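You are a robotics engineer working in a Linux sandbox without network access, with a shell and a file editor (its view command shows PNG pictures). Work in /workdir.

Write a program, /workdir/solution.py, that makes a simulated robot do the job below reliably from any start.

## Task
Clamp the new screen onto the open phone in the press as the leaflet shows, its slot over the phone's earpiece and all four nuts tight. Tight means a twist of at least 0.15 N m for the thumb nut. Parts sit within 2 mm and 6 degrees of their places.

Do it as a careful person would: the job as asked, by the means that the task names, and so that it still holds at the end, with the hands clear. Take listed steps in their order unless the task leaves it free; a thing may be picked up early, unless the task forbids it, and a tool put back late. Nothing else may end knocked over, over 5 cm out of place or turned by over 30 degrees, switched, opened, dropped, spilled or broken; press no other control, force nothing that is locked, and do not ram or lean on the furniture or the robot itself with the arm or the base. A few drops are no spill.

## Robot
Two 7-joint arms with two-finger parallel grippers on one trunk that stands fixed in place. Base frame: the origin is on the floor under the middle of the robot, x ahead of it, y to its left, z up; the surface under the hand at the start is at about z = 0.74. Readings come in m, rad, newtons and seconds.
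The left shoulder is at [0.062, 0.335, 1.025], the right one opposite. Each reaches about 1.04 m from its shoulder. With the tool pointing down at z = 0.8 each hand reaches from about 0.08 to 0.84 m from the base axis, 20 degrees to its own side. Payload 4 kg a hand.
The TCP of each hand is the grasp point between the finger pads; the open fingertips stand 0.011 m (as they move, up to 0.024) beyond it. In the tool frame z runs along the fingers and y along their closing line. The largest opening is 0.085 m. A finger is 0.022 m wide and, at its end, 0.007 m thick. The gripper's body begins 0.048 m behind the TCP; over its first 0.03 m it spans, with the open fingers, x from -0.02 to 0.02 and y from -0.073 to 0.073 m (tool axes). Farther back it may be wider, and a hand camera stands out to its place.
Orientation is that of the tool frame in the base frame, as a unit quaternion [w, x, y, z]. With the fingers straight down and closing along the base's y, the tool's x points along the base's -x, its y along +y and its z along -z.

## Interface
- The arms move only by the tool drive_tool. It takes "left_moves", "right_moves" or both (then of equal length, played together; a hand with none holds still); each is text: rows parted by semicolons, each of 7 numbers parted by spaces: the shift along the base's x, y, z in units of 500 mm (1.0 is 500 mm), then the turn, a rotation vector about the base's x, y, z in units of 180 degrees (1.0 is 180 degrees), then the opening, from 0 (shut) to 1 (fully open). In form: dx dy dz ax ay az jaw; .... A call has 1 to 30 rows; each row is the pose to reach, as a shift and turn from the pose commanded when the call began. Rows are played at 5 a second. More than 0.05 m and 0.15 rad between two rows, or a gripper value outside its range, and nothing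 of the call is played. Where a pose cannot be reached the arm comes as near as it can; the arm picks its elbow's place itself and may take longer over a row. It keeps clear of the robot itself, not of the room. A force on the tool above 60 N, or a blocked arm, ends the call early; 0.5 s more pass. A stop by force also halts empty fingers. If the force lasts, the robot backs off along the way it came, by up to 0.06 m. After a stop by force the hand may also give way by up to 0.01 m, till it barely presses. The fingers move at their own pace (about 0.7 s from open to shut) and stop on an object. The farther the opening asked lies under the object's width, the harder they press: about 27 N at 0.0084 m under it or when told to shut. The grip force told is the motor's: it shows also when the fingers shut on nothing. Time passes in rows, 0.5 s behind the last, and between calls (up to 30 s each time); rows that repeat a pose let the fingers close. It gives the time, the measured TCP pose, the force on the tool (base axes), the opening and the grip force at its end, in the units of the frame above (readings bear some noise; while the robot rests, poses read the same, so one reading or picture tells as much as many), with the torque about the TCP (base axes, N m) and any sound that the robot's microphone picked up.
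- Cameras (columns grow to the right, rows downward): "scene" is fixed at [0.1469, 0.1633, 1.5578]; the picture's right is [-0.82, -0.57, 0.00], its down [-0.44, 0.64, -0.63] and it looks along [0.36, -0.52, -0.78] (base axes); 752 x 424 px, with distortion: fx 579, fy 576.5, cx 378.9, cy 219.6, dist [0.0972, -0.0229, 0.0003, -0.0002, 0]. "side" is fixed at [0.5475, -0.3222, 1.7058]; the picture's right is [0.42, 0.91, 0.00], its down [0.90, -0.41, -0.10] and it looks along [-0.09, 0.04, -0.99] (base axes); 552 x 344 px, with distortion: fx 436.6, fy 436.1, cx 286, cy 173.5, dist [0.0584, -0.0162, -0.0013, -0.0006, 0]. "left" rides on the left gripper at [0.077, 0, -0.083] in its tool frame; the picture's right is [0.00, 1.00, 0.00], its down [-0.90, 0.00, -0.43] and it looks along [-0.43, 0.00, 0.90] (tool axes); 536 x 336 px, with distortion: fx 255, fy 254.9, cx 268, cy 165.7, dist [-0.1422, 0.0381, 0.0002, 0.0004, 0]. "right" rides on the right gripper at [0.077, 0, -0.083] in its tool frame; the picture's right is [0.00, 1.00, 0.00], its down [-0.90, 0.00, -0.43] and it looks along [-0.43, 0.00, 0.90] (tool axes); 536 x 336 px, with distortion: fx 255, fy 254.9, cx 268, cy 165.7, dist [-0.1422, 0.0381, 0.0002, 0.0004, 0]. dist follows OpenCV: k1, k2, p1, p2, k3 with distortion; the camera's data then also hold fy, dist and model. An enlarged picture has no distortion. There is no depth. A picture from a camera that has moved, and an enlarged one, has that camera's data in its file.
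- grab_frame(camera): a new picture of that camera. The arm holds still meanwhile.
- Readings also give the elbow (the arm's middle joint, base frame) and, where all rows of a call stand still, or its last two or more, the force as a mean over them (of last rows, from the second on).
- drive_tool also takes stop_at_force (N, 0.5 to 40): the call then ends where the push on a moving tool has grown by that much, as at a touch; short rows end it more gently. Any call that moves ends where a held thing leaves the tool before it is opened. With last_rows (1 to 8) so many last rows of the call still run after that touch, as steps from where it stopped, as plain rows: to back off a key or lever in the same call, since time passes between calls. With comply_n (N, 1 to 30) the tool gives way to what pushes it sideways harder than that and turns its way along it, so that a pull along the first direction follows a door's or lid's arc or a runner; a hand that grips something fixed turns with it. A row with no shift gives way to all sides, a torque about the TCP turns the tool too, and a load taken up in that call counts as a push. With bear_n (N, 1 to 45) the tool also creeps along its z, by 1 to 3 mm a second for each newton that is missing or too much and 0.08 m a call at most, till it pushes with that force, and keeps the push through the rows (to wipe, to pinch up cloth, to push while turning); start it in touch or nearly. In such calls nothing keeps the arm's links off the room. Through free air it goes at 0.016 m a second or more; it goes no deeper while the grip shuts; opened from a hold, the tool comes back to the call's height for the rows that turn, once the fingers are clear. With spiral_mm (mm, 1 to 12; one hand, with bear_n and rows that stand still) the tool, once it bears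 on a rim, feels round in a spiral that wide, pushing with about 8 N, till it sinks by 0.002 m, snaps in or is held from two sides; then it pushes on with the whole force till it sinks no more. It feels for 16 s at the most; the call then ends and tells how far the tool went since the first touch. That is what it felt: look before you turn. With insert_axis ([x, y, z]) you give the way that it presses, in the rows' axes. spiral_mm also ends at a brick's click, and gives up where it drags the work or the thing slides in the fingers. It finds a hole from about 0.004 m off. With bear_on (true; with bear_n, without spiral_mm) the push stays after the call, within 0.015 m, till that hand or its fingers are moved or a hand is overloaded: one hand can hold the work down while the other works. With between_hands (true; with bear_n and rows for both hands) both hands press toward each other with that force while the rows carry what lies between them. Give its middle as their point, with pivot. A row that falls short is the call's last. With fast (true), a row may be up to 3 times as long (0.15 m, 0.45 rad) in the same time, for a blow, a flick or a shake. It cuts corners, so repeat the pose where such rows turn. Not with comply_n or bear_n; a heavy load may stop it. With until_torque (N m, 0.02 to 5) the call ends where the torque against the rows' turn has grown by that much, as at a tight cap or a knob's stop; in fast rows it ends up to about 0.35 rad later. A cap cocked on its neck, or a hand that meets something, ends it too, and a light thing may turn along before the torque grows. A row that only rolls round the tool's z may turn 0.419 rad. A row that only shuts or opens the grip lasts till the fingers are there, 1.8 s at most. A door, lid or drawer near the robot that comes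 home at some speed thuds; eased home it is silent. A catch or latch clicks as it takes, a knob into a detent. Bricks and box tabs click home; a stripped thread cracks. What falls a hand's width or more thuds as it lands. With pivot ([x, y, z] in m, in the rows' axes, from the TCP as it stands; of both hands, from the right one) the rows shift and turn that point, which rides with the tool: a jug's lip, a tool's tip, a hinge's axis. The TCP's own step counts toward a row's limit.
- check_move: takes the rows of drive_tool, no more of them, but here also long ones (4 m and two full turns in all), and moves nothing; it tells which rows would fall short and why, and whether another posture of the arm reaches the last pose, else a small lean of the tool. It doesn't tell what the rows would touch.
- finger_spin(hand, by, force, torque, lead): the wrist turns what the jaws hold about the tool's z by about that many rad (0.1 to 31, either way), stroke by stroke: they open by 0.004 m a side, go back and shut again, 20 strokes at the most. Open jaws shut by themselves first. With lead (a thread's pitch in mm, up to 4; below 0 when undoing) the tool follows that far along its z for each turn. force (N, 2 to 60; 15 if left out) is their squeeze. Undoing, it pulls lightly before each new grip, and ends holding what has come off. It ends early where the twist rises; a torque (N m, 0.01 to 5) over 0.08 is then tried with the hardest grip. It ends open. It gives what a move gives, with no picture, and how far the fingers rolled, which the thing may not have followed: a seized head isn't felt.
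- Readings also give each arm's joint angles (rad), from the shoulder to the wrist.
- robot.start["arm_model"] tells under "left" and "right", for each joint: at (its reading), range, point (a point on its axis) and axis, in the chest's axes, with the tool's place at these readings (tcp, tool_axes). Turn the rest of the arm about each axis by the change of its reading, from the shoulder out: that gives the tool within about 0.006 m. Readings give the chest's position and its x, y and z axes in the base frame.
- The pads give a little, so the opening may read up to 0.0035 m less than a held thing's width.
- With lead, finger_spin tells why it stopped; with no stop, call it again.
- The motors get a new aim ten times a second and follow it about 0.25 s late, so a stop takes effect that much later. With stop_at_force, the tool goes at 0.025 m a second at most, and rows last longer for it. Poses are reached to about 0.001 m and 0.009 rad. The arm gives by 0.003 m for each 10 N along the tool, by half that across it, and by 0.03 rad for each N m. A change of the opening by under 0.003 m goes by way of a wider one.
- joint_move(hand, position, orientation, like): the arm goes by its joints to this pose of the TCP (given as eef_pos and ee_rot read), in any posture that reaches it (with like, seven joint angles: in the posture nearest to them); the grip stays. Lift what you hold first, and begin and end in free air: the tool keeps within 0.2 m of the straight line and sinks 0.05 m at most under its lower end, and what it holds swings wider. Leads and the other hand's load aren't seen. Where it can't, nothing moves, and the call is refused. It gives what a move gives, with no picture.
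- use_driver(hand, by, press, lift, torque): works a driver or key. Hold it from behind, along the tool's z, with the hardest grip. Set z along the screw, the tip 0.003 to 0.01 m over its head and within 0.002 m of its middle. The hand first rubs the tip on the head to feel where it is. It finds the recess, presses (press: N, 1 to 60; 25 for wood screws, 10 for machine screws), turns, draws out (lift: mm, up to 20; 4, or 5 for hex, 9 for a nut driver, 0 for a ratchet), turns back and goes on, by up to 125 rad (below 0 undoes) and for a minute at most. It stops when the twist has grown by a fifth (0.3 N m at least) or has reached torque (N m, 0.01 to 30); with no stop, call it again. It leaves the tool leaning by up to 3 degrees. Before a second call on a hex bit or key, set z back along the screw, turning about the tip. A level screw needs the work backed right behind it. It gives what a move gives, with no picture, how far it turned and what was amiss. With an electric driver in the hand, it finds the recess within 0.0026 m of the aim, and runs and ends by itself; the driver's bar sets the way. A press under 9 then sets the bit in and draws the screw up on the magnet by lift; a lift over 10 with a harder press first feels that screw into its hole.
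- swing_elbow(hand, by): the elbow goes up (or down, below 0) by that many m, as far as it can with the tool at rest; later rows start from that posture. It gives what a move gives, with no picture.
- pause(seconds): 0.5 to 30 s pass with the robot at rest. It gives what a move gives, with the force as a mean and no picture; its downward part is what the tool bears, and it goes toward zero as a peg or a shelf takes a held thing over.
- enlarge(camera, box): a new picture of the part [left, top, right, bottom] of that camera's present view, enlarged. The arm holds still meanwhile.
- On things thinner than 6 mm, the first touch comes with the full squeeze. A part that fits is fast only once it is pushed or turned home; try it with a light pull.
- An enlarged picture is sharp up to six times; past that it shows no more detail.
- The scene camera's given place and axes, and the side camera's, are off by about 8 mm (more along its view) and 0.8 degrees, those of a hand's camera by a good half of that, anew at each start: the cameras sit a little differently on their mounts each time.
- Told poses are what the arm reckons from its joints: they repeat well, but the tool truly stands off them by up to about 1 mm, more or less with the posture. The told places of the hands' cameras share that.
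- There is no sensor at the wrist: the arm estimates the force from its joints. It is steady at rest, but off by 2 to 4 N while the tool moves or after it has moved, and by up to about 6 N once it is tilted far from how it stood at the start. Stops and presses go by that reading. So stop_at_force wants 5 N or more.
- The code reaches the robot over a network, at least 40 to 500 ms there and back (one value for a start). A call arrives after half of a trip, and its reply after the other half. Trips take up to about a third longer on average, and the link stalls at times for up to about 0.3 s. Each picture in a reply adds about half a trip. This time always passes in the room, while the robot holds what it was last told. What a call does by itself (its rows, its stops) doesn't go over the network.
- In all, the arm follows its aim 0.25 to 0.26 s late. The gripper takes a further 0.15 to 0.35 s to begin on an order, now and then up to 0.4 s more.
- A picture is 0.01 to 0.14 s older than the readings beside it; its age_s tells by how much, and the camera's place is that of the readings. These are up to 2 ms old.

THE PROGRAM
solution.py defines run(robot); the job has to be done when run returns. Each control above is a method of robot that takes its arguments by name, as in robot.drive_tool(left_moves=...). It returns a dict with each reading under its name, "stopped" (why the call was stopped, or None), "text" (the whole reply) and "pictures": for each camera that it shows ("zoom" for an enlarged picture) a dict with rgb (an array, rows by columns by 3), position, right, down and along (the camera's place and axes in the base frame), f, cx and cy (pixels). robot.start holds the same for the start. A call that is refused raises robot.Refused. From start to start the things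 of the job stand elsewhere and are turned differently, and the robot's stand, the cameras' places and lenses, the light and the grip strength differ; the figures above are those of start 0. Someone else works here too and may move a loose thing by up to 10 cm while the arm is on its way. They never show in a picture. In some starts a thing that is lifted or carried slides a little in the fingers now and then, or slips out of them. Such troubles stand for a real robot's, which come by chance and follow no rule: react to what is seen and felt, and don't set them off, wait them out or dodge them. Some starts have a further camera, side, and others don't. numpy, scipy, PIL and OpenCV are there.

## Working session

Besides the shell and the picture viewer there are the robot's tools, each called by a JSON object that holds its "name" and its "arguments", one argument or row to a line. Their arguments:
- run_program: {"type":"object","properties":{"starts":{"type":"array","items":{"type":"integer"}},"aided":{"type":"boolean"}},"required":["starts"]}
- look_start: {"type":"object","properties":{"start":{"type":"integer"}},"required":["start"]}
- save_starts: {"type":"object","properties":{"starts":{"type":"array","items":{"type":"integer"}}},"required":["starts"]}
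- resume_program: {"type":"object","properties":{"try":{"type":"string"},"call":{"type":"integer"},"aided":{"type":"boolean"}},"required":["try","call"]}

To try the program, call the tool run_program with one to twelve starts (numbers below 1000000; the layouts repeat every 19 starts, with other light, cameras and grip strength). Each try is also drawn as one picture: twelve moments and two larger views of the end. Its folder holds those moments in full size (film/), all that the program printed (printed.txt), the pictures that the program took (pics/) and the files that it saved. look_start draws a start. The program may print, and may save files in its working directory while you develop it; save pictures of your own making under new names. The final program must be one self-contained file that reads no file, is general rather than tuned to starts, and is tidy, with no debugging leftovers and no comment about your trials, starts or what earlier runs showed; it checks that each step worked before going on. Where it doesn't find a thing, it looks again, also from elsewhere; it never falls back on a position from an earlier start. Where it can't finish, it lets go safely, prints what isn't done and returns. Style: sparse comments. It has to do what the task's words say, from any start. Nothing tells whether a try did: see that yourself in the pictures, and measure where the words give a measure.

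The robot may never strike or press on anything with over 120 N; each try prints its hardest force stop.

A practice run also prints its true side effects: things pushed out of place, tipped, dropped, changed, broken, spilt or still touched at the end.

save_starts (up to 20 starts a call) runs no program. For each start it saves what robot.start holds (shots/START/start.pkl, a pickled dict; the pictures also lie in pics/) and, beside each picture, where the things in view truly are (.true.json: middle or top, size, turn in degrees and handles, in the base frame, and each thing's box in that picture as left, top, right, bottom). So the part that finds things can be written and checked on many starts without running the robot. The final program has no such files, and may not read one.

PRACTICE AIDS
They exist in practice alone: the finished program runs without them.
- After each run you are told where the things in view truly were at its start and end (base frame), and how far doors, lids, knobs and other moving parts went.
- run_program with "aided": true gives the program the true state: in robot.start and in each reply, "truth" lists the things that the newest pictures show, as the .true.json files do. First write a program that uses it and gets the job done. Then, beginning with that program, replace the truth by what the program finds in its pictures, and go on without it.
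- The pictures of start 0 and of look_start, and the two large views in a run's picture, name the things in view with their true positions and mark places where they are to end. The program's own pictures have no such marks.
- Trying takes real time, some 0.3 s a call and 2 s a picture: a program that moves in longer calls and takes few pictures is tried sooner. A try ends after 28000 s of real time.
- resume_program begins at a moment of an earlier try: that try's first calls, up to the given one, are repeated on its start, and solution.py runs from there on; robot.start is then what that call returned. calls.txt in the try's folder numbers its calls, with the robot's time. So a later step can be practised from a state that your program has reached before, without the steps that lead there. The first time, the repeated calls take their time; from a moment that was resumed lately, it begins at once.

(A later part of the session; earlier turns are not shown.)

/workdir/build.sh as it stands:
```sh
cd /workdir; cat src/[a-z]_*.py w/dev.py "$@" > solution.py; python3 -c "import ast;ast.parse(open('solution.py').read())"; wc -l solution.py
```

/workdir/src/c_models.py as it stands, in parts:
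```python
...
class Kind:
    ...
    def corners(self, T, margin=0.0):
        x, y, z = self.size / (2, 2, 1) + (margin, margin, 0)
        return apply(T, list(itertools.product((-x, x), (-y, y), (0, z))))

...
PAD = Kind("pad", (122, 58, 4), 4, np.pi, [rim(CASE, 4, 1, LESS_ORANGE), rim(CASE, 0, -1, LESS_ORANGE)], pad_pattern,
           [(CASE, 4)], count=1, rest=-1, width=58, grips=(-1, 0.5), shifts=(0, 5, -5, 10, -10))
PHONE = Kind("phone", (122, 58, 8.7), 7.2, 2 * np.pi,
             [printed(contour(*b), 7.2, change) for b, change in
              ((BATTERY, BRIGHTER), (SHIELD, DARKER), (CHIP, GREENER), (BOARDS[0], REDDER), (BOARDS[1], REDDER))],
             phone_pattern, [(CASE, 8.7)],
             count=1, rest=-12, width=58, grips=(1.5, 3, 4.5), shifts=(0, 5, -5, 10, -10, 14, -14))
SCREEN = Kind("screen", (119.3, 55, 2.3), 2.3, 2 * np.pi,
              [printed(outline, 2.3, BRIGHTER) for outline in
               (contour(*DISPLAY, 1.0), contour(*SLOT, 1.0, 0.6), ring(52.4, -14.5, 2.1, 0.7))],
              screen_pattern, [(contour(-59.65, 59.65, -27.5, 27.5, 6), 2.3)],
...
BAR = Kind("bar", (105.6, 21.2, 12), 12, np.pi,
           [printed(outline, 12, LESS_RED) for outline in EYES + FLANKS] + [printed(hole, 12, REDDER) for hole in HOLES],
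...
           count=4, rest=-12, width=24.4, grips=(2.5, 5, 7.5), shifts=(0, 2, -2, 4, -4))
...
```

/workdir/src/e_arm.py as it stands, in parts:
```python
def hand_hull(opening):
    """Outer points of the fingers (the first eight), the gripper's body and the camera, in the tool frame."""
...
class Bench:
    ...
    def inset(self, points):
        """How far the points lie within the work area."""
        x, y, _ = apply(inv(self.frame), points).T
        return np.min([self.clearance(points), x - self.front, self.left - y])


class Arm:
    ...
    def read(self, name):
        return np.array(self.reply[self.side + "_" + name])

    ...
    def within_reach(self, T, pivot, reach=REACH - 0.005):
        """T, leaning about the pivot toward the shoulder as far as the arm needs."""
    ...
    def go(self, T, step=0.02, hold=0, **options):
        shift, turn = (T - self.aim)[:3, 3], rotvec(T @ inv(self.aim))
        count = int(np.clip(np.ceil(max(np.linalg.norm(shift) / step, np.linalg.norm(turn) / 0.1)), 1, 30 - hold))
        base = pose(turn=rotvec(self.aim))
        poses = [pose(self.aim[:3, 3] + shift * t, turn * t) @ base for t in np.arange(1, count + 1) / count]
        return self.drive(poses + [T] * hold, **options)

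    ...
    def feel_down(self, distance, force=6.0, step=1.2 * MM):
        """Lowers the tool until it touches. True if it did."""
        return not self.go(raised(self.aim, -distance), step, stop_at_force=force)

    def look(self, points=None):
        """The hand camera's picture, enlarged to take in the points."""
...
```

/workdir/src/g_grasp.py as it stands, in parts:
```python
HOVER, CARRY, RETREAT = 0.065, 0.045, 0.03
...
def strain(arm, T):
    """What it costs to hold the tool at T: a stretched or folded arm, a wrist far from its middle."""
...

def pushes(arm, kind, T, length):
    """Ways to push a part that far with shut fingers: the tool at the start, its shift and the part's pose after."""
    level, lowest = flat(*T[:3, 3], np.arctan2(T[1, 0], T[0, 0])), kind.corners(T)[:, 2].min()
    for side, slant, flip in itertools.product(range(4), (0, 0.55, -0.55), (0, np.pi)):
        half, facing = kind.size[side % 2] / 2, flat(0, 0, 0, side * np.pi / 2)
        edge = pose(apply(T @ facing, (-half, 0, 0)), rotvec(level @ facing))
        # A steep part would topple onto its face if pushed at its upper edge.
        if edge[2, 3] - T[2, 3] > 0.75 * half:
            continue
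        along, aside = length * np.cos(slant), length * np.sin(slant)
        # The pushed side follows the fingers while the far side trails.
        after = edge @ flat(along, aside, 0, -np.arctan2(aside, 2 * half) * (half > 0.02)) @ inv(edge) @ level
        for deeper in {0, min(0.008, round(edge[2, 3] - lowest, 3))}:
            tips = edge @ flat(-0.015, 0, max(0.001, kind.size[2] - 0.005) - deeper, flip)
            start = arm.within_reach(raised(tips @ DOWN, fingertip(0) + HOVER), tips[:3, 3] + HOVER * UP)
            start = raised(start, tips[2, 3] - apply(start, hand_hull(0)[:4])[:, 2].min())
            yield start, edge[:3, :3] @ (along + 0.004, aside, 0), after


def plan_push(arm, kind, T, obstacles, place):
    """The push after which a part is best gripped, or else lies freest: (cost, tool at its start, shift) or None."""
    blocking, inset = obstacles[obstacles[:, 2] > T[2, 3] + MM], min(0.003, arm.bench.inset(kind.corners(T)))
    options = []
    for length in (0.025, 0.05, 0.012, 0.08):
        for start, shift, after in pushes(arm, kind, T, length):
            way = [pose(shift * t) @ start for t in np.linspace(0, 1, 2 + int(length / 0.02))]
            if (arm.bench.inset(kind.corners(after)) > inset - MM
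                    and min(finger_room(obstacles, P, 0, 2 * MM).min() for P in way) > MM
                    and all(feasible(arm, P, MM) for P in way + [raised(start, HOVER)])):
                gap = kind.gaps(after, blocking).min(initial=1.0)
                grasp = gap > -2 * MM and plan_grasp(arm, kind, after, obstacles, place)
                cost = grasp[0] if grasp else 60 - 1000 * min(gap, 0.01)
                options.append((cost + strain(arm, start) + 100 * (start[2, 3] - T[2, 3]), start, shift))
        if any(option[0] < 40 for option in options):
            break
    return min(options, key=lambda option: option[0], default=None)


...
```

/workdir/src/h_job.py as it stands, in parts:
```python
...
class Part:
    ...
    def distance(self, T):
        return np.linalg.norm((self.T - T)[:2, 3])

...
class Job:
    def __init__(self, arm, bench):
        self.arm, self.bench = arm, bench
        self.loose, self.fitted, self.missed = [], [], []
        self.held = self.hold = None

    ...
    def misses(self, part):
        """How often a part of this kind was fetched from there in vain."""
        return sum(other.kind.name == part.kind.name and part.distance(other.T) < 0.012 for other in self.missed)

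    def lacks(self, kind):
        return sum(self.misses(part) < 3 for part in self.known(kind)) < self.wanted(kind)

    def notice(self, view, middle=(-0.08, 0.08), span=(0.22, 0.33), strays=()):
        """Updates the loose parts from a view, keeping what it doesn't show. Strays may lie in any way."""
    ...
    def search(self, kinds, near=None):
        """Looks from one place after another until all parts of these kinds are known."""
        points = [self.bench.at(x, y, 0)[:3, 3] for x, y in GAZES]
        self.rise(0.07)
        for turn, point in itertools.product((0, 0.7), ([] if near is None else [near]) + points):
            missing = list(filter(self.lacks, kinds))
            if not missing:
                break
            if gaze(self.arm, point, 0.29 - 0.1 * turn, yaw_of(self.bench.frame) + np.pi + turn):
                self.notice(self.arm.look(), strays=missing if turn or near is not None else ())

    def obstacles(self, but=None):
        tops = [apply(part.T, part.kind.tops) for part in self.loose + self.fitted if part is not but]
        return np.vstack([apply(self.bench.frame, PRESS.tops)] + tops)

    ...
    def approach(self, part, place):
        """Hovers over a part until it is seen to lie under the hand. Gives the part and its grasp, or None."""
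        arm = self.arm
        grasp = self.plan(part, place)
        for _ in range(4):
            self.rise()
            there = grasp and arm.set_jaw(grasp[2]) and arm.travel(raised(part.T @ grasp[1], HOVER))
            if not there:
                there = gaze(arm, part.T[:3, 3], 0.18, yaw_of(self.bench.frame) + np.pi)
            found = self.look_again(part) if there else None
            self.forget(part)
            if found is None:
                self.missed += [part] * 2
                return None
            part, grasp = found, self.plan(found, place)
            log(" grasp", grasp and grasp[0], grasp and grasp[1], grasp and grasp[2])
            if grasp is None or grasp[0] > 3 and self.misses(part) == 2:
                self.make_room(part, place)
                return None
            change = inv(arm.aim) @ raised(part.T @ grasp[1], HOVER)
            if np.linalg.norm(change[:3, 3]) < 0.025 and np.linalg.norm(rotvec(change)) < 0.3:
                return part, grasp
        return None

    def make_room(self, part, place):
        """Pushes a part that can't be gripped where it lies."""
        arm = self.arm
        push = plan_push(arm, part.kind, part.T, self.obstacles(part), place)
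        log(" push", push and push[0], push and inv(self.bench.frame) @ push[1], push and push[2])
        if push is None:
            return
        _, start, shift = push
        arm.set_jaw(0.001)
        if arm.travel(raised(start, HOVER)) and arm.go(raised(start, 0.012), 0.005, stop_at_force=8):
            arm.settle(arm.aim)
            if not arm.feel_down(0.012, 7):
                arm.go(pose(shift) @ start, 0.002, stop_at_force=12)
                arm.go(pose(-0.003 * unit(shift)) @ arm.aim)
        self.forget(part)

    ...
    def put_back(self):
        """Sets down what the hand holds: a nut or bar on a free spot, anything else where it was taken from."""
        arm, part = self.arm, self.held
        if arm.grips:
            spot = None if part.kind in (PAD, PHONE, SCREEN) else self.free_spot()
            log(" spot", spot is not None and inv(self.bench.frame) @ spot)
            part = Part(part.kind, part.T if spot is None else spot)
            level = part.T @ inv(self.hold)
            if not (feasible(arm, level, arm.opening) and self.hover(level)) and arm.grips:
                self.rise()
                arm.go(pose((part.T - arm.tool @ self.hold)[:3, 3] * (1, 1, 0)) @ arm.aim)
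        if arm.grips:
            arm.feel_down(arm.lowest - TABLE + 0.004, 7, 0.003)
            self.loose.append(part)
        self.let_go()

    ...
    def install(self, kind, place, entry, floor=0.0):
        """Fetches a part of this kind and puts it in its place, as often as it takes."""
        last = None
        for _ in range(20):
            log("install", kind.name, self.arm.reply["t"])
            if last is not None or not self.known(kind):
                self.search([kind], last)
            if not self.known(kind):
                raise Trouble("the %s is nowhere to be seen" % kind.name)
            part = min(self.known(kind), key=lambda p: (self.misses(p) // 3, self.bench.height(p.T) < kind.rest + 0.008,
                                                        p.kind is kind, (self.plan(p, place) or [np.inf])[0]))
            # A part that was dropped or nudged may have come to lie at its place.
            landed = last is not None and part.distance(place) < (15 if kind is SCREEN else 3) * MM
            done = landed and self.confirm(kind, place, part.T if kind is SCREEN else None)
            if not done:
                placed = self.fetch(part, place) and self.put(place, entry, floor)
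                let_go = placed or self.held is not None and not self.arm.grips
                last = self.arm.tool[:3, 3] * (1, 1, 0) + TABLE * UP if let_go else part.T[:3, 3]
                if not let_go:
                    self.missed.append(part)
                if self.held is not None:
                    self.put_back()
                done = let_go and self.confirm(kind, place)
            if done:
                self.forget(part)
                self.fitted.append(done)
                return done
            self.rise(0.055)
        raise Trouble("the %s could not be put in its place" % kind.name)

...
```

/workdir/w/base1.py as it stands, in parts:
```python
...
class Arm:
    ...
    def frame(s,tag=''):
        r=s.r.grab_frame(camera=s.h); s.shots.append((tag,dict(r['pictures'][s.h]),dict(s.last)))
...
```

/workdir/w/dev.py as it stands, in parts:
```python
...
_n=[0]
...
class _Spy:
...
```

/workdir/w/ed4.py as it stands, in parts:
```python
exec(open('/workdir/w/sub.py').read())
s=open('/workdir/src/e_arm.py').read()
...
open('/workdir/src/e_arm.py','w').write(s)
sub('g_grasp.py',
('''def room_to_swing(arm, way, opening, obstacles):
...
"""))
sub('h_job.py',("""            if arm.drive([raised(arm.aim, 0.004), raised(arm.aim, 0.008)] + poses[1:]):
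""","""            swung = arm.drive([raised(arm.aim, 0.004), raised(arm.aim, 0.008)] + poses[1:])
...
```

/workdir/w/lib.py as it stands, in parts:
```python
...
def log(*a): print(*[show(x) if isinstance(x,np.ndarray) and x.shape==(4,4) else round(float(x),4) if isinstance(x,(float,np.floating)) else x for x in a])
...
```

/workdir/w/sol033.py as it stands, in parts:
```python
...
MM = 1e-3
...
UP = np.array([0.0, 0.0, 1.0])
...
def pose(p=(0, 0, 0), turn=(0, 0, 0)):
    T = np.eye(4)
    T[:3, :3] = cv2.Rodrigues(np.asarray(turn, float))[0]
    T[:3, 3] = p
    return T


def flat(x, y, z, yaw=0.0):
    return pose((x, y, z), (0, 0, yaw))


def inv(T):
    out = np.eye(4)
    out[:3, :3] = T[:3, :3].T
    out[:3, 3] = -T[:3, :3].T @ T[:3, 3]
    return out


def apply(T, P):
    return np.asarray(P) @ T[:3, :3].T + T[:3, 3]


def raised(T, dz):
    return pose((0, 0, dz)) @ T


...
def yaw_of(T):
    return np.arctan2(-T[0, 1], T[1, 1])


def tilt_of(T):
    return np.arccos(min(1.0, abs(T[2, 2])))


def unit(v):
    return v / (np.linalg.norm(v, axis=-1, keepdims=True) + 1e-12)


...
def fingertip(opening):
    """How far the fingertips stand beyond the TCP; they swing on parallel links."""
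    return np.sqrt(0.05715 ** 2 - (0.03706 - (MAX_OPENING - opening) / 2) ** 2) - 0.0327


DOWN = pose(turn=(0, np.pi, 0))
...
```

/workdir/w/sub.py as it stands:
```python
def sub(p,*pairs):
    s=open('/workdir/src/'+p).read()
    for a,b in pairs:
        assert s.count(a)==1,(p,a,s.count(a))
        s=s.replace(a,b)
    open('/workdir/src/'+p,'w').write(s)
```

```bash
cd /workdir; ls runs/041_start132/ runs/041_start132/pics | head -30; cat w/pic.py; cat w/x9.py; cat w/resume.py; cat w/x4.py; cat w/dev.py; sed -n 1,140p src/c_models.py
```

```text
runs/041_start132/:
calls.txt
film
film.png
kept.pkl
log.txt
pics
printed.txt
replies.txt
solution.py

runs/041_start132/pics:
1002_right.json
1002_right.png
1004_right.json
1004_right.png
1006_right.json
1006_right.png
1008_right.json
1008_right.png
1010_right.json
1010_right.png
1012_right.json
1012_right.png
1014_right.json
1014_right.png
1016_right.json
1016_right.png
1018_right.json
1018_right.png
import glob,os,json,cv2,numpy as np,re
def picfile(run,n):
    "picture taken by the n-th call of the program"
    calls=[l.split()[:2] for l in open(f'/workdir/runs/{run}/replies.txt') if re.match(r'\d+ \w+ \{',l)]
    k=[int(a) for a,b in calls if b in('grab_frame','enlarge')].index(n)
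    return [f for f in sorted(glob.glob(f'/workdir/runs/{run}/pics/*.png'),key=lambda f:int(os.path.basename(f).split('_')[0])) if not os.path.basename(f).startswith('000')][k]
if __name__=='__main__':
    import sys
    ims=[]
    for a in sys.argv[1:]:
        run,ns=a.split(':')
        for n in ns.split(','):
            im=cv2.resize(cv2.imread(picfile(run,int(n))),(536,336)); cv2.putText(im,f'{run} {n}',(5,18),0,0.55,(255,255,255),2); ims.append(im)
    while len(ims)%3: ims.append(0*ims[0])
    cv2.imwrite('/workdir/w/a.png',np.vstack([np.hstack(ims[i:i+3]) for i in range(0,len(ims),3)]))

CASES={'032_start126':(190,3),'032_start134':(202,4),'032_start124':(343,4),'032_start127':(39,0),'032_start133':(37,0),'032_start130':(158,2),'032_start129':(60,1),'032_start132':(141,2)}
exec(open('/workdir/w/cases.py').read())
def run(robot):
    def t(run,n): return float(open('/workdir/runs/%s/calls.txt'%run).read().split('\n')[n-1].split()[1])
    name=min(CASES,key=lambda r:abs(t(r,CASES[r][0])-robot.start['t'])); k=CASES[name][1]; name=name.rstrip('abcdefg'); print(name,k)
    job=resume_job(robot,name,'left' if int(name.split('start')[1])%19==8 else 'right'); arm=job.arm; b=job.bench
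    studs=fill(job,max(0,k-5)); job.fitted=job.fitted[:k]
    kind=(PAD,PHONE,SCREEN,BAR,BAR,NUT,NUT,NUT,NUT)[k]
    at=arm.tool; job.rise(0.07)
    for x,y in GAZES[1:3]:
        gaze(arm,b.at(x,y,0)[:3,3],0.29,yaw_of(b.frame)+np.pi); job.notice(arm.look())
    job.loose=[p for p in job.loose if p.kind is not kind or kind.count>1 and p.distance(b.frame)>0.13]
    f=job.fetch; ghost=Part(kind,b.at(-0.1,0.1,0.02)); job.loose.append(ghost); arm.travel(raised(at,0.03))
    def once(part,place):
        job.fetch=f; job.forget(ghost); job.held=part; arm.reply['right_grasp_force']=arm.reply['left_grasp_force']=0; return False
    job.fetch=once
    try:
        if k==0: job.install(PAD,b.at(0,0,0),GUIDE_TOP)
        elif k==1: job.install(PHONE,b.at(0,0,PHONE_LEVEL),GUIDE_TOP)
        elif k==2: job.lay_screen(job.fitted[1])
        elif k<5:
            for x in (STUD_X,-STUD_X)[k-3:]: job.install(BAR,b.at(x,0,BAR_LEVEL,np.pi/2),STUD_TOP,BAR_LEVEL)
        else: job.fasten(studs[k-5],0.025)
        print('DONE')
    except Trouble as t:
        print('TROUBLE',t)
    job.leave()

def resume_job(robot, run, side='right'):
    import re
    s=int(run.split('start')[1]); st=_pickle.load(open('/workdir/shots/%d/start.pkl'%(s if s<38 else s%19),'rb'))
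    now=dict(robot.start); robot=_Spy(robot); robot.start={**st,**{k:v for k,v in now.items() if k!='pictures'}}
    arm=Arm(robot,side); first=_Spy(robot.r); first.start=st; arm.camera=Arm(first,side).camera
    line=[l for l in open('/workdir/runs/%s/log.txt'%run) if ' mount ' in l][0]; Ts=[]
    for m in re.finditer(r'\(([-\d. ]+)\|([-\d. ]+)\)',line):
        T=np.eye(4); T[:3,3]=np.array(m[1].split(),float)/1000; T[:3,:3]=Rotation.from_euler('xyz',np.array(m[2].split(),float),degrees=True).as_matrix(); Ts.append(T)
    arm.bench=Bench(flat(*Ts[0][:3,3],yaw_of(Ts[0]))); arm.mount=Ts[1]
    return Job(arm,arm.bench)
def truth(arm,name):
    r=arm.robot.grab_frame(camera='right'); T=r.get('truth'); T=T['things'] if isinstance(T,dict) else T
    return [(np.round(apply(inv(arm.bench.frame),t['centre'])*1000,1).tolist(),t['yaw']) for t in T if t['name'] in name]
def fill(job,nuts):
    b=job.bench; arm=job.arm
    job.fitted=[Part(PAD,b.at(0,0,0)),Part(PHONE,b.at(0,0,PHONE_LEVEL)),Part(SCREEN,b.at(0,0,SCREEN_LEVEL))]+[Part(BAR,b.at(x,0,BAR_LEVEL,np.pi/2)) for x in (STUD_X,-STUD_X)]
    x,y=max(itertools.product((STUD_X,-STUD_X),(STUD_Y,-STUD_Y)),key=lambda stud: arm.stretch(b.at(*stud,0)@DOWN))
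    studs=[(x,y),(-x,-y),(x,-y),(-x,y)]
    job.fitted+=[Part(NUT,b.at(*s,0.0252)) for s in studs[:nuts]]
    return studs


import pickle as _pickle, traceback as _tb, time as _time
def show(T): return '(%.1f %.1f %.1f | %.1f %.1f %.1f)'%(*(T[:3,3]*1000),*np.degrees(Rotation.from_matrix(T[:3,:3]).as_euler('xyz')))
_n=[0]
def log(*a):
    with open('log.txt','a') as f: print('[%d]'%_n[0],*[show(x) if isinstance(x,np.ndarray) and x.shape==(4,4) else round(float(x),4) if isinstance(x,(float,np.floating)) or isinstance(x,np.ndarray) and x.ndim==0 else x for x in a],file=f)
def keep(view,kind,T):
    with open('kept.pkl','ab') as f: _pickle.dump((_n[0],kind.name,T,{k:v for k,v in view.__dict__.items() if k!='smooth'}),f)
class _Spy:
    def __init__(s,r): s.r=r; s.start=r.start; s.Refused=r.Refused
    def __getattr__(s,name):
        def call(**k):
            _n[0]+=1; out=getattr(s.r,name)(**k)
            with open('replies.txt','a') as f: print(_n[0],name,{a:b for a,b in k.items() if 'moves' not in a},'|',out.get('stopped'),'|',out['text'][:600].replace('\n',' / ') if name=='finger_spin' else '',file=f)
            return out
        return call
_run=run
def run(robot):
    try: _run(_Spy(robot))
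    except Exception as e: log(_tb.format_exc()); print('FAILED',repr(e),'at call',_n[0])
    log('cpu',_time.process_time())
def tag(k): return {ON_EDGE:'EDGE',HUB_UP:'HUB',STRIP_UP:'UNDER',ON_SIDE:'SIDE'}.get(k,'')


def colours(rgb, level=None):
    """Soft colour classes, each from 0 to 1, and the brightness of the blue mat that they are scaled by."""
    h, s, v = cv2.split(cv2.cvtColor(rgb.astype(np.float32) / 255, cv2.COLOR_RGB2HSV))

    def hue(middle, width):
        return ramp(np.abs((h - middle + 180) % 360 - 180), width + 5, width)

    blue = hue(197, 17) * ramp(s, 0.3, 0.45)
    level = level or (np.median(v[blue > 0.5]) if (blue > 0.5).sum() > 200 else np.percentile(v, 75) + 1e-3)
    lit, glare = ramp(v, 0.03, 0.08), ramp(v / level, 1.55, 1.75) * ramp(s, 0.45, 0.3)
    return {"blue": blue,
            "orange": hue(22, 8) * ramp(s, 0.35, 0.55) * lit,
            "red": hue(-4, 15) * ramp(s, 0.25, 0.4) * lit,
            "green": hue(150, 22) * ramp(s, 0.15, 0.3) * lit,
            "gold": np.maximum(hue(45, 13) * np.maximum(ramp(s, 0.42, 0.6), ramp(v / level, 1.4, 1.6)) * lit, glare),
            "dark": ramp(v / level, 0.8, 0.45) * lit,
            "pale": ramp(s, 0.4, 0.25) * ramp(v / level, 0.6, 1.0)}, level


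def box(x, y, x0, x1, y0, y1, radius=0.0):
    """Signed distance to a rounded rectangle."""
    qx = np.abs(x - (x0 + x1) / 2) - (x1 - x0) / 2 + radius
    qy = np.abs(y - (y0 + y1) / 2) - (y1 - y0) / 2 + radius
    return np.hypot(np.maximum(qx, 0), np.maximum(qy, 0)) + np.minimum(np.maximum(qx, qy), 0) - radius


def band(distance, low, high):
    return (distance > low) & (distance < high)


# Edge samples are rows of: point (mm), tangent, outward direction, the normals of the two faces
# that meet there, and the colour change to expect on the way out (zero for any change).
BRIGHTER, DARKER, ANY = (0.34, 0.33, 0.33), (-0.34, -0.33, -0.33), (0, 0, 0)
REDDER, GREENER, LESS_RED, LESS_ORANGE = (1, 0, 0), (0, 1, 0), (-0.8, 0.4, 0.4), (-0.7, 0, 0.7)


def samples(point, tangent, out, face_a, face_b, change):
    columns = point, tangent, out, face_a, face_b, change
    return np.stack([np.broadcast_to(np.array(column, float), (len(point), 3)) for column in columns], 1)


def contour(x0, x1, y0, y1, radius=2.0, step=2.5):
    """Points and outward normals around a rounded rectangle."""
    middle, core = np.array([x0 + x1, y0 + y1]) / 2, np.array([x1 - x0, y1 - y0]) / 2 - radius
    points, normals = [], []
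    for axis, side in itertools.product((0, 1), (-1, 1)):
        normal, along = side * np.eye(2)[axis], np.eye(2)[1 - axis]
        count = int(2 * core[1 - axis] / step)
        for t in (np.arange(count) + 0.5) / max(count, 1) * 2 - 1:
            points.append(middle + normal * (core[axis] + radius) + along * t * core[1 - axis])
            normals.append(normal)
    count = 4 * int(np.pi / 2 * radius / step + 0.2)
    for angle in (np.arange(count) + 0.5) / max(count, 1) * 2 * np.pi:
        normal = np.array([np.cos(angle), np.sin(angle)])
        points.append(middle + np.sign(normal) * core + radius * normal)
        normals.append(normal)
    return np.array(points), np.array(normals)


def ring(x, y, radius, step):
    return contour(x - radius, x + radius, y - radius, y + radius, radius, step)


def printed(outline, z, change):
    """An edge in a top face."""
    point, out = np.c_[outline[0], np.full(len(outline[0]), z)], np.c_[outline[1], np.zeros(len(outline[1]))]
    return samples(point, np.cross(UP, out), out, UP, -UP, change)


def rim(outline, z, face, change):
    """An edge between a wall and the top (face 1) or the underside (face -1)."""
    edges = printed(outline, z, change)
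    edges[:, 3], edges[:, 4] = face * UP, edges[:, 2]
    edges[:, 2] += face * UP
    return edges


def moved(rows, T):
    edges = np.vstack(rows)
    edges[:, :5] = edges[:, :5] @ T[:3, :3].T
    edges[:, 0] += T[:3, 3]
    return [edges]


def guide_edges():
    profile = np.array([(0, 0), (5, 0), (5, 8.55), (1.8, 8.55), (0, 7.05)])
    rows = []
    for inner, low, high, axes in ((29.55, 48.65, 61.65, [0, 1, 2]), (61.7, 16.5, 29.5, [1, 0, 2])):
        corners = np.c_[np.zeros(5), profile + (inner, 0)]
        sides = np.roll(corners, -1, 0) - corners
        faces = unit(np.cross(sides, (1, 0, 0)))
        block = []
        for i, corner in enumerate(corners):
            along = corner + np.outer(np.linspace(low + 2, high - 2, 8), (1, 0, 0))
            block.append(samples(along, (1, 0, 0), faces[i - 1] + faces[i], faces[i - 1], faces[i], BRIGHTER))
            for x, end in ((low, (-1, 0, 0)), (high, (1, 0, 0))):
                across = corner + (x, 0, 0) + np.outer((0.3, 0.5, 0.7), sides[i])
                if np.linalg.norm(sides[i]) > 3:
                    block.append(samples(across, unit(sides[i]), faces[i] + end, faces[i], end, BRIGHTER))
        for sx, sy in itertools.product((-1, 1), (-1, 1)):
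            mirrored = np.vstack(block)
            mirrored[:, :5] = mirrored[:, :5][..., axes] * (sx, sy, 1)
            rows.append(mirrored)
    return np.vstack(rows)


class Kind:
    """A kind of thing, given in mm.

    face is the height of its colour pattern; pattern(x, y) lists (colour, where it is, where it is not).
    period is its symmetry about z, and tops are (outline, height) of what a finger could land on.
    A loose part also has its count, the height it usually lies at, the width it is gripped at, and
    the fingertips' possible heights over its underside and shifts from its middle, best first.
    """

    def __init__(self, name, size, face, period, edges, pattern, tops, count=0, rest=0, width=0, grips=(), shifts=()):
        self.name, self.period, self.pattern, self.count = name, period, pattern, count
        self.size, self.face, self.rest, self.width, self.grips, self.shifts = (
            np.array(value) * MM for value in (size, face, rest, width, grips, shifts))
        self.tops = np.vstack([printed(outline, z, ANY)[:, 0] for outline, z in tops]) * MM
        self.edges = np.vstack(edges)
        self.edges[:, 0] *= MM

    def corners(self, T, margin=0.0):
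        x, y, z = self.size / (2, 2, 1) + (margin, margin, 0)
        return apply(T, list(itertools.product((-x, x), (-y, y), (0, z))))

    def gaps(self, T, points):
        """How far each point lies outside the outline at T."""
        x, y, _ = apply(inv(T), points).T
        return box(x, y, *np.outer(self.size[:2] / 2, (-1, 1)).ravel(), min(0.01, self.size[:2].min() / 2))


def press_pattern(x, y):
    plate = box(x, y, -77.7, 77.7, -61.75, 61.75, 6)
    guides = np.minimum(box(abs(x), abs(y), 48.6, 61.6, 29.5, 34.5), box(abs(x), abs(y), 61.7, 66.7, 16.5, 29.5))
    return [("blue", band(plate, 5, 13), band(plate, -20, -1)), ("dark", guides < 1, band(guides, 5, 12))]
```

```bash
cd /workdir; python3 w/pic.py 041_start132:15,18,21,35,104,107; sed -n 140,268p src/c_models.py; cat w/cases.py
```

```text
def pad_pattern(x, y):
    body = box(x, y, -61, 61, -29, 29, 7.7)
    return [("orange", band(body, -12, 0), band(body, 0, 8))]


BATTERY, SHIELD, CHIP = (-40.8, 16.7, -17.7, 22.06), (24.9, 44.4, -0.16, 20.0), (26.35, 40.76, -19.84, -3.26)
BOARDS = (-55.1, -44.3, -22.1, 22.1), (20.35, 55.2, -23.2, 23.2)
DISPLAY, SLOT, STRIP = (-48.2, 45.8, -24.4, 24.4), (51.4, 53.4, -7.3, 7.3), (-27, 27, -8, 8)


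def phone_pattern(x, y):
    battery, shield, chip = (box(x, y, *b) < 0 for b in (BATTERY, SHIELD, CHIP))
    boards = ((box(x, y, *BOARDS[0]) < 0) | (box(x, y, *BOARDS[1]) < 0)) & ~shield & ~chip
    body = box(x, y, -61, 61, -29, 29, 7)
    return [("green", boards, battery | shield | band(body, -3, 4)),
            ("dark", battery | chip, shield | band(body, -4, 0))]


def screen_pattern(x, y):
    display = box(x, y, *DISPLAY)
    bezel = (box(x, y, -59.65, 59.65, -27.5, 27.5, 6) < 0) & (display > 0)
    return [("dark", band(display, -8, 0), bezel), ("pale", bezel, band(display, -8, 0))]


def bar_pattern(x, y):
    body = np.minimum(box(x, y, -33, 33, -9, 9), np.hypot(abs(x) - 42.2, y) - 10.6)
    return [("red", body < 0, band(body, 1, 8))]


def strip_pattern(x, y):
    (_, body, around), strip = bar_pattern(x, y)[0], box(x, y, *STRIP)
    return [("red", body & (strip > 2), around | (strip < 0)), ("dark", strip < 0, around)]


def flank_pattern(x, y):
    flank = box(x, y, -52, 52, -5, 5)
    return [("red", flank < 0, band(flank, 3, 12))]


def nut_pattern(x, y):
    r = np.hypot(x, y)
    return [("gold", band(r, 4.5, 11.5), band(r, 14, 20) | (r < 2.5))]


def wheel_pattern(x, y):
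    return [("gold", box(x, y, -4, 4, -9, 9) < 0, band(np.hypot(x, y), 16, 20))]


def nut_edges():
    """The edges of the nut's knurled disc and of the hub under it."""
    rows = [rim(ring(0, 0, 12.33, 1.5), z, face, ANY) for z, face in ((13, 1), (4, -1))]
    for radius, z, face, change in ((12.33, 13, 1, ANY), (3.36, 13, 1, REDDER), (12.33, 4, -1, ANY), (6.9, 0, -1, ANY),
                                    (4.4, 0, -1, REDDER)):
        rows.append(printed(ring(0, 0, radius, 0.3 + radius / 20), z, change))
        rows[-1][:, 3:5] = face * UP, 0 * UP
    return rows


def bar_eye(side):
    points, normals = ring(side * 42.2, 0, 10.55, 1.2)
    outer = side * normals[:, 0] > -0.5
    return points[outer], normals[outer]


EYES, HOLES = [bar_eye(side) for side in (-1, 1)], [ring(x, 0, 3.33, 1.0) for x in (-42.2, 42.2)]
FLANKS = [(np.c_[np.linspace(-30, 30, 24), np.full(24, side * 9.0)], np.tile((0.0, side), (24, 1))) for side in (-1, 1)]


def bar_silhouette():
    """The edges that outline the bar's body from any side, about its middle."""
    rows = [rim(outline, 5 * face, face, LESS_RED) for outline in EYES + FLANKS for face in (-1, 1)]
    for side, angle in itertools.product((-1, 1), range(-100, 101, 10)):
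        out, before, after = (side * flat(0, 0, 0, np.radians(angle + d))[:3, 0] for d in (0, -5, 5))
        line = (side * 42.2, 0, 0) + 10.55 * out + np.outer(np.linspace(-4, 4, 12), UP)
        rows.append(samples(line, UP, out, before, after, LESS_RED))
    return rows


def press_tops():
    tops = [(contour(-77.7, 77.7, -61.75, 61.75, 5.8, 1), 0)]
    for sx, sy in itertools.product((-1, 1), (-1, 1)):
        tops.append((ring(sx * STUD_X / MM, sy * STUD_Y / MM, 3, 1), STUD_TOP / MM))
        for x0, x1, y0, y1 in ((48.6, 61.6, 29.5, 34.5), (61.7, 66.7, 16.5, 29.5)):
            tops.append((contour(*sorted((sx * x0, sx * x1)), *sorted((sy * y0, sy * y1)), 0.1, 1), 8.55))
    return tops


CASE = contour(-61, 61, -29, 29, 7.7)
PRESS = Kind("press", (155.4, 123.5, 0), 4, np.pi,
             [guide_edges(), rim(contour(-77.7, 77.7, -61.75, 61.75, 5.8, 4), 0, 1, (-1, 0, 0))], press_pattern,
             press_tops())
PAD = Kind("pad", (122, 58, 4), 4, np.pi, [rim(CASE, 4, 1, LESS_ORANGE), rim(CASE, 0, -1, LESS_ORANGE)], pad_pattern,
           [(CASE, 4)], count=1, rest=-1, width=58, grips=(-1, 0.5), shifts=(0, 5, -5, 10, -10))
PHONE = Kind("phone", (122, 58, 8.7), 7.2, 2 * np.pi,
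             [printed(contour(*b), 7.2, change) for b, change in
              ((BATTERY, BRIGHTER), (SHIELD, DARKER), (CHIP, GREENER), (BOARDS[0], REDDER), (BOARDS[1], REDDER))],
             phone_pattern, [(CASE, 8.7)],
             count=1, rest=-12, width=58, grips=(1.5, 3, 4.5), shifts=(0, 5, -5, 10, -10, 14, -14))
SCREEN = Kind("screen", (119.3, 55, 2.3), 2.3, 2 * np.pi,
              [printed(outline, 2.3, BRIGHTER) for outline in
               (contour(*DISPLAY, 1.0), contour(*SLOT, 1.0, 0.6), ring(52.4, -14.5, 2.1, 0.7))],
              screen_pattern, [(contour(-59.65, 59.65, -27.5, 27.5, 6), 2.3)],
              count=1, rest=-1, width=55, grips=(-1.5, 0.3), shifts=(0, 5, -5, 10, -10, 14, -14))
BAR_TOPS = [(outline, 12) for outline in (contour(-42, 42, -9, 9), ring(-42.2, 0, 10.6, 1), ring(42.2, 0, 10.6, 1))]
BAR = Kind("bar", (105.6, 21.2, 12), 12, np.pi,
           [printed(outline, 12, LESS_RED) for outline in EYES + FLANKS] + [printed(hole, 12, REDDER) for hole in HOLES],
           bar_pattern, BAR_TOPS, count=2, rest=-12, width=18, grips=(2, 4.5, 7), shifts=(0, 6, -6, 12, -12, 18, -18))
NUT = Kind("nut", (24.6, 24.6, 13), 13, 0, nut_edges(), nut_pattern, [(ring(0, 0, 12.3, 1), 13)],
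           count=4, rest=-12, width=24.4, grips=(2.5, 5, 7.5), shifts=(0, 2, -2, 4, -4))
PARTS = PAD, PHONE, SCREEN, BAR, NUT

# A fallen nut may lie hub up, or stand on its edge with the hub toward x. DISC is the height of its disc's middle.
HUB_UP = Kind("nut", (24.6, 24.6, 13), 10, 0, moved(nut_edges(), pose((0, 0, 13), (np.pi, 0, 0))), nut_pattern,
              [(ring(0, 0, 12.3, 1), 13)], rest=-12, width=24.4, grips=(2.5, 5), shifts=(0, 2, -2, 4, -4))
ON_EDGE = Kind("nut", (17, 24.6, 24.6), 21, 2 * np.pi, moved(nut_edges(), pose((8.5, 0, 12.3), (0, -np.pi / 2, 0))),
               wheel_pattern, [(contour(-4.5, 8.5, -12.3, 12.3), 24.6)],
               rest=-12, width=24.4, grips=(8,), shifts=(0, 4, -4))
DISC = {NUT: 8.5 * MM, HUB_UP: 4.5 * MM, ON_EDGE: 12.3 * MM}

# A fallen bar may lie with its black strip up, or on its side with the strip toward -y.
STRIP_UP = Kind("bar", (105.6, 21.2, 12), 10, np.pi,
                [printed(eye, 10, LESS_RED) for eye in EYES] + [printed(contour(*STRIP), 12, REDDER)],
                strip_pattern, BAR_TOPS, rest=-12, width=18, grips=(1.5, 3.5, 5.5), shifts=BAR.shifts / MM)
ON_SIDE = Kind("bar", (105.6, 12, 21.2), 19, np.pi, moved(bar_silhouette(), pose((0, 0, 10.6), (-np.pi / 2, 0, 0))),
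               flank_pattern, [(contour(-52.8, 52.8, -6, 6), 21.2)],
               rest=-12, width=12, grips=(7, 10, 13), shifts=BAR.shifts / MM)
RIGHTED = {HUB_UP: ON_EDGE, ON_EDGE: NUT, STRIP_UP: BAR, ON_SIDE: BAR}
```

View /workdir/w/a.png

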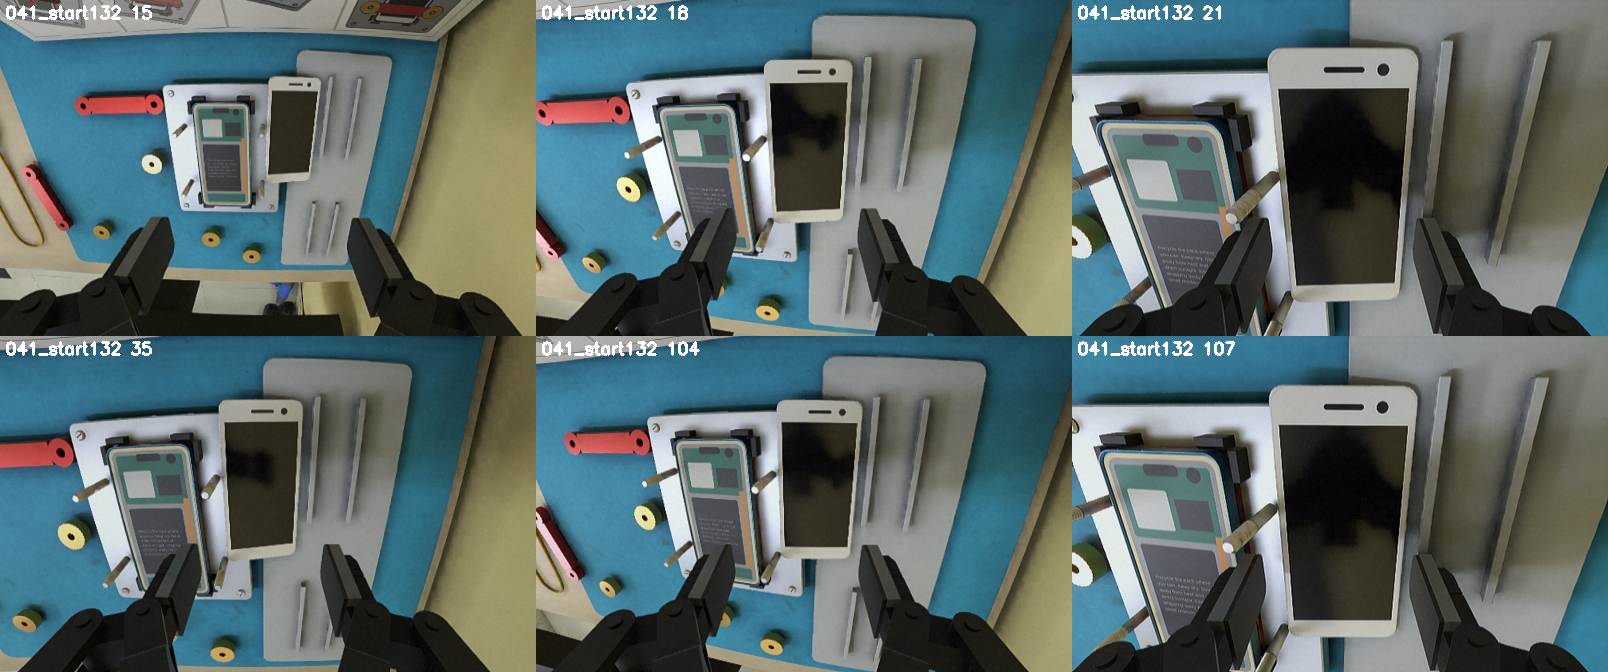

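```bash
cd /workdir; cat w/sub.py; cat w/t21.py; rm -rf w/src041; cp -r src w/src041
cat > /tmp/e.py <<'EOF'
exec(open('/workdir/w/sub.py').read())
sub('c_models.py',("PARTS = PAD, PHONE, SCREEN, BAR, NUT\n","FLATS = PAD, PHONE, SCREEN\nPARTS = FLATS + (BAR, NUT)\n"))
sub('g_grasp.py',
('''            yield start, edge[:3, :3] @ (along + 0.004, aside, 0), after
''','''            yield start, edge[:3, :3] @ (along + 0.004, aside, 0), after


def drags(arm, kind, T, length):
    """Ways to drag a flat part that far by its top, given like pushes. A tilted one is pressed on its upper side."""
    level, aside = flat(*T[:3, 3], yaw_of(T)), 0.02 * np.sign(T[2, 1]) * (abs(T[2, 1]) > 0.08)
    for along, heading in itertools.product((0, -0.025, 0.025), np.arange(8) * np.pi / 4):
        if kind in FLATS and tilt_of(T) < 0.35:
            shift, tips = length * (level @ flat(0, 0, 0, heading))[:3, 0], apply(T, (along, aside, kind.size[2]))
            yield min((fingers_at(arm, flat(*tips, yaw_of(T) + flip)) for flip in (0, np.pi)),
                      key=lambda start: strain(arm, start)), shift, pose(shift) @ level
'''),
('''            start = arm.within_reach(raised(tips @ DOWN, fingertip(0) + HOVER), tips[:3, 3] + HOVER * UP)
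            start = raised(start, tips[2, 3] - apply(start, hand_hull(0)[:4])[:, 2].min())
            yield start, edge''','''            yield fingers_at(arm, tips), edge'''),
('''def pushes(arm''','''def fingers_at(arm, tips):
    """The tool's pose with the shut fingers' tips there, leaning as far as the reach needs."""
    tool = arm.within_reach(raised(tips @ DOWN, fingertip(0) + HOVER), tips[:3, 3] + HOVER * UP)
    return raised(tool, tips[2, 3] - apply(tool, hand_hull(0)[:4])[:, 2].min())


def pushes(arm'''),
('''def plan_push(arm, kind, T, obstacles, place):
    """The push after which a part is best gripped, or else lies freest: (cost, tool at its start, shift) or None."""
''','''def plan_shove(arm, kind, T, obstacles, place, failed):
    """The push or drag after which a part is best gripped, or else lies freest; unlike the shifts that failed.

    Gives (cost, tool at its start, shift, whether it is a drag) or None.
    """
'''),
('''    for length in (0.025, 0.05, 0.012, 0.08):
        for start, shift, after in pushes(arm, kind, T, length):
''','''    for length, ways in itertools.product((0.025, 0.05, 0.012, 0.08), (pushes, drags)):
        for start, shift, after in ways(arm, kind, T, length):
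'''),
('''            if (arm.bench.inset(kind.corners(after)) > inset - MM
''','''            if (arm.bench.inset(kind.corners(after)) > inset - MM
                    and all(unit(shift) @ unit(other) < 0.95 for other in failed)
'''),
('''                options.append((cost + strain(arm, start) + 100 * (start[2, 3] - T[2, 3]), start, shift))
''','''                cost += strain(arm, start) + 100 * (start[2, 3] - T[2, 3])
                cost += 100 * np.linalg.norm(np.cross(unit(shift), (start - T)[:3, 3])[2]) * (ways is drags)
                options.append((cost, start, shift, ways is drags))
'''))
sub('h_job.py',
("self.loose, self.fitted, self.missed = [], [], []\n","self.loose, self.fitted, self.missed, self.shoved = [], [], [], []\n        self.patience = 3\n"),
("self.misses(part) < 3 for part","self.misses(part) < self.patience for part"),
('''                self.notice(self.arm.look(), strays=missing if turn or near is not None else ())
''','''                self.notice(self.arm.look(), strays=missing if turn or near is not None else ())
        else:
            self.patience *= 3
'''),
('''            if grasp is None or grasp[0] > 3 and self.misses(part) == 2:
''','''            if grasp is None or self.misses(part) % 3 == 2 and (grasp[0] > 3 or self.misses(part) > 2):
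'''),
('''        """Pushes a part that can't be gripped where it lies."""
        arm = self.arm
        push = plan_push(arm, part.kind, part.T, self.obstacles(part), place)
        log(" push", push and push[0], push and inv(self.bench.frame) @ push[1], push and push[2])
        if push is None:
            return
        _, start, shift = push
''','''        """Pushes or drags a part that can't be gripped where it lies."""
        arm, failed = self.arm, [shift for T, shift in self.shoved if part.distance(T) < 0.006]
        shove = plan_shove(arm, part.kind, part.T, self.obstacles(part), place, failed)
        log(" push", shove and shove[0], shove and inv(self.bench.frame) @ shove[1], shove and shove[2] @ self.bench.frame[:3, :3], shove and shove[3])
        if shove is None:
            return
        _, start, shift, drag = shove
        self.shoved.append((part.T, shift))
'''),
('''            if not arm.feel_down(0.012, 7):
                arm.go(pose(shift) @ start, 0.002, stop_at_force=12)
                arm.go(pose(-0.003 * unit(shift)) @ arm.aim)
''','''            if arm.feel_down(0.012 + 0.012 * drag, 7) == drag:
                arm.go(raised(arm.aim, -0.0015 * drag))
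                arm.go(pose(shift) @ arm.aim, 0.002, stop_at_force=12 + 6 * drag)
                log(" shoved", arm.reply["stopped"], inv(self.bench.frame) @ arm.tool, arm.read("contact_force"))
                arm.go(pose(0.003 * (UP if drag else -unit(shift))) @ arm.aim)
'''),
("None if part.kind in (PAD, PHONE, SCREEN) else","None if part.kind in FLATS else"),
('''        last = None
        for _ in range(20):''','''        last, self.patience = None, 3
        for _ in range(20):'''))
EOF
python3 /tmp/e.py
cat > w/cap.py <<'EOF'

_ga=_Spy.__getattr__
def _capped(s,name):
    if _n[0]>CAP: raise RuntimeError('cap')
    return _ga(s,name)
_Spy.__getattr__=_capped
CAP=130
EOF
sed -i 's/plan_push(\(.*\),place)/plan_shove(\1,place,[])/' w/t21.py; grep -n plan_ w/t21.py
```

```text
def sub(p,*pairs):
    s=open('/workdir/src/'+p).read()
    for a,b in pairs:
        assert s.count(a)==1,(p,a,s.count(a))
        s=s.replace(a,b)
    open('/workdir/src/'+p,'w').write(s)
exec(open('/workdir/w/lib.py').read())
FIT=lambda b:[Part(PAD,b.at(0,0,0)),Part(PHONE,b.at(0,0,PHONE_LEVEL)),Part(SCREEN,b.at(0,0,SCREEN_LEVEL)),Part(BAR,b.at(STUD_X,0,BAR_LEVEL,np.pi/2))]
for run,ns,kind,nfit in (('032_start126',(203,201),BAR,3),('032_start134',(215,213),BAR,4),('032_start124',(356,354),BAR,4),('032_start127',(54,52),PAD,0),('032_start133',(52,50),PAD,0),('032_start130',(170,),SCREEN,2),('032_start129',(71,74),PHONE,1),('032_start132',(153,155),SCREEN,2)):
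    arm=armof(run); b=arm.bench; job=Job(arm,b); job.fitted=FIT(b)[:nfit]
    L=log; log=lambda *a:None
    for n in ns: job.notice(viewof(run,n,arm),strays=[kind])
    log=L
    place=(FIT(b)+[Part(BAR,b.at(-STUD_X,0,BAR_LEVEL,np.pi/2))])[nfit].T
    for p in job.known(kind):
        if p.kind is BAR: continue
        t=time.time(); g=job.plan(p,place); t1=time.time()
        print(run,tag(p.kind),show(inv(b.frame)@p.T),'grasp',g and (round(g[0],1),show(g[1]),round(g[2],4)),round(t1-t,1))
        pu=plan_push(arm,p.kind,p.T,job.obstacles(p),place); print('    push',pu and (round(pu[0],1),show(inv(b.frame)@pu[1]),b.frame[:3,:3].T@pu[2]*1000),round(time.time()-t1,1))
        if p.kind in RIGHTED and g:
            job.held,job.hold=p,inv(g[1]); job.forget(p); t=time.time(); s=job.free_spot(); print('    spot',s is not None and show(inv(b.frame)@s),round(time.time()-t,1))
            if s is not None:
                poses,after=plan_tip(arm,p.kind,s,job.obstacles()); print('    ',*[show(inv(b.frame)@P) for P in (poses[0],poses[-1],after)]); print('    ',*[arm.posture(P) for P in poses[::5]])
13:        pu=plan_shove(arm,p.kind,p.T,job.obstacles(p),place,[]); print('    push',pu and (round(pu[0],1),show(inv(b.frame)@pu[1]),b.frame[:3,:3].T@pu[2]*1000),round(time.time()-t1,1))
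17:                poses,after=plan_tip(arm,p.kind,s,job.obstacles()); print('    ',*[show(inv(b.frame)@P) for P in (poses[0],poses[-1],after)]); print('    ',*[arm.posture(P) for P in poses[::5]])
```

```bash
cd /workdir; sed -i 's/b.frame\[:3,:3\].T@pu\[2\]\*1000)/b.frame[:3,:3].T@pu[2]*1000,pu[3])/' w/t21.py; sh build.sh w/quick.py; python3 w/t21.py 2>&1 | cut -c1-200; sh build.sh w/quick.py w/resume.py w/x4.py w/x9.py w/cap.py; tail -5 solution.py; cat w/quick.py
```

```text
1746 solution.py
032_start126 SIDE (109.4 33.5 -12.0 | 0.0 0.0 86.7) grasp (np.float64(4.6), '(-1.3 0.0 35.0 | 180.0 -3.0 -0.0)', np.float64(0.02)) 0.1
    push (np.float64(6.1), '(113.3 101.2 28.4 | 180.0 0.0 86.7)', array([-14.52, -24.51,   0.  ]), False) 0.5
    spot (-10.0 190.0 -12.0 | 0.0 0.0 -75.0) 0.3
     (-10.0 190.0 24.9 | 180.0 0.0 105.0) (-33.9 183.6 25.5 | 138.0 0.0 105.0) (-17.7 187.9 -12.0 | 0.0 0.0 -75.0)
     [ 0.71  0.82  0.3   1.58 -0.31  0.79  1.55] [ 0.78  0.71  0.3   1.87 -0.34  0.37  1.56] [ 0.86  0.69  0.3   2.13  0.01 -0.11  1.15] [ 0.95  0.8   0.3   2.34  2.89  0.63 -1.87]
032_start134 SIDE (14.3 81.3 -7.5 | 9.6 10.4 86.1) grasp (np.float64(0.9), '(0.0 -0.0 31.4 | 180.0 0.0 -0.0)', np.float64(0.02)) 0.0
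    push (np.float64(6.1), '(9.7 14.5 42.4 | 180.0 0.0 86.1)', array([-22.89,  48.3 ,   0.  ]), False) 1.0
    spot (-40.0 190.0 -12.0 | 0.0 0.0 15.0) 0.1
     (-40.0 190.0 24.9 | 180.0 0.0 15.0) (-33.6 166.1 25.5 | -138.0 0.0 15.0) (-37.9 182.3 -12.0 | 0.0 0.0 15.0)
     [ 0.48  0.86  0.3   1.48 -0.3   0.85  0.19] [ 0.32  0.87  0.3   1.47 -0.59  0.95  0.52] [ 0.18  0.94  0.3   1.42 -0.81  1.12  0.77] [ 0.05  1.06  0.3   1.33 -0.96  1.33  0.92]
032_start124 UNDER (-4.7 58.7 1.8 | 0.2 17.2 56.2) grasp (np.float64(3.5), '(1.3 0.5 30.4 | 180.0 3.0 -0.0)', np.float64(0.025)) 0.0
    push (np.float64(66.5), '(-41.1 4.3 40.6 | 180.0 0.0 56.2)', array([47.66, 24.19,  0.  ]), False) 0.5
    spot (-100.0 190.0 -12.0 | 0.0 0.0 -30.0) 1.6
     (-127.3 205.8 13.1 | 180.0 -50.0 -30.0) (-72.7 174.2 73.2 | 180.0 53.0 -30.0) (-74.0 175.0 -12.0 | 0.0 0.0 150.0)
     [ 1.31  0.95  0.3   2.04  1.23  0.67 -2.83] [ 0.89  0.61  0.3   1.93  0.16  0.52 -1.31] [ 0.48  0.77  0.3   1.52 -0.47  1.17 -0.51] [ 0.23  1.19  0.3   0.96 -0.71  1.87 -0.42]
032_start127  (-44.3 -61.6 8.6 | 53.7 -0.8 -0.5) grasp None 0.0
    push (np.float64(2.2), '(-120.3 -61.0 24.9 | 180.0 0.0 -0.5)', array([ 71.83, -42.45,   0.  ]), False) 0.7
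032_start133  (-12.4 -19.0 15.1 | -40.0 0.8 2.3) grasp None 0.0
    push (np.float64(4.6), '(-10.6 -56.2 51.0 | -180.0 0.0 -87.7)', array([-1.17, 28.98,  0.  ]), False) 0.6
032_start130  (10.8 -19.0 24.4 | -28.3 -1.1 -1.4) grasp None 0.0
    push (np.float64(3.9), '(9.6 -58.2 54.7 | -180.0 0.0 -91.4)', array([-12.45,  25.62,   0.  ]), False) 1.3
032_start129  (-69.1 98.8 -6.1 | 0.2 -6.4 -1.3) grasp None 0.0
    push (np.float64(5.3), '(6.5 97.1 28.7 | 180.0 0.0 -1.3)', array([-25.  ,  13.65,   0.  ]), False) 0.5
032_start132  (25.9 -73.5 -2.3 | 10.9 0.3 -1.6) grasp (np.float64(4.0), '(-15.0 -0.2 19.1 | 180.0 -3.0 -0.0)', np.float64(0.0627)) 0.0
    push (np.float64(6.2), '(1.5 -53.6 28.1 | 180.0 0.0 -1.6)', array([ -1.42, -49.98,   0.  ]), True) 0.4
1802 solution.py
def _capped(s,name):
    if _n[0]>CAP: raise RuntimeError('cap')
    return _ga(s,name)
_Spy.__getattr__=_capped
CAP=130
QUICK=True
```

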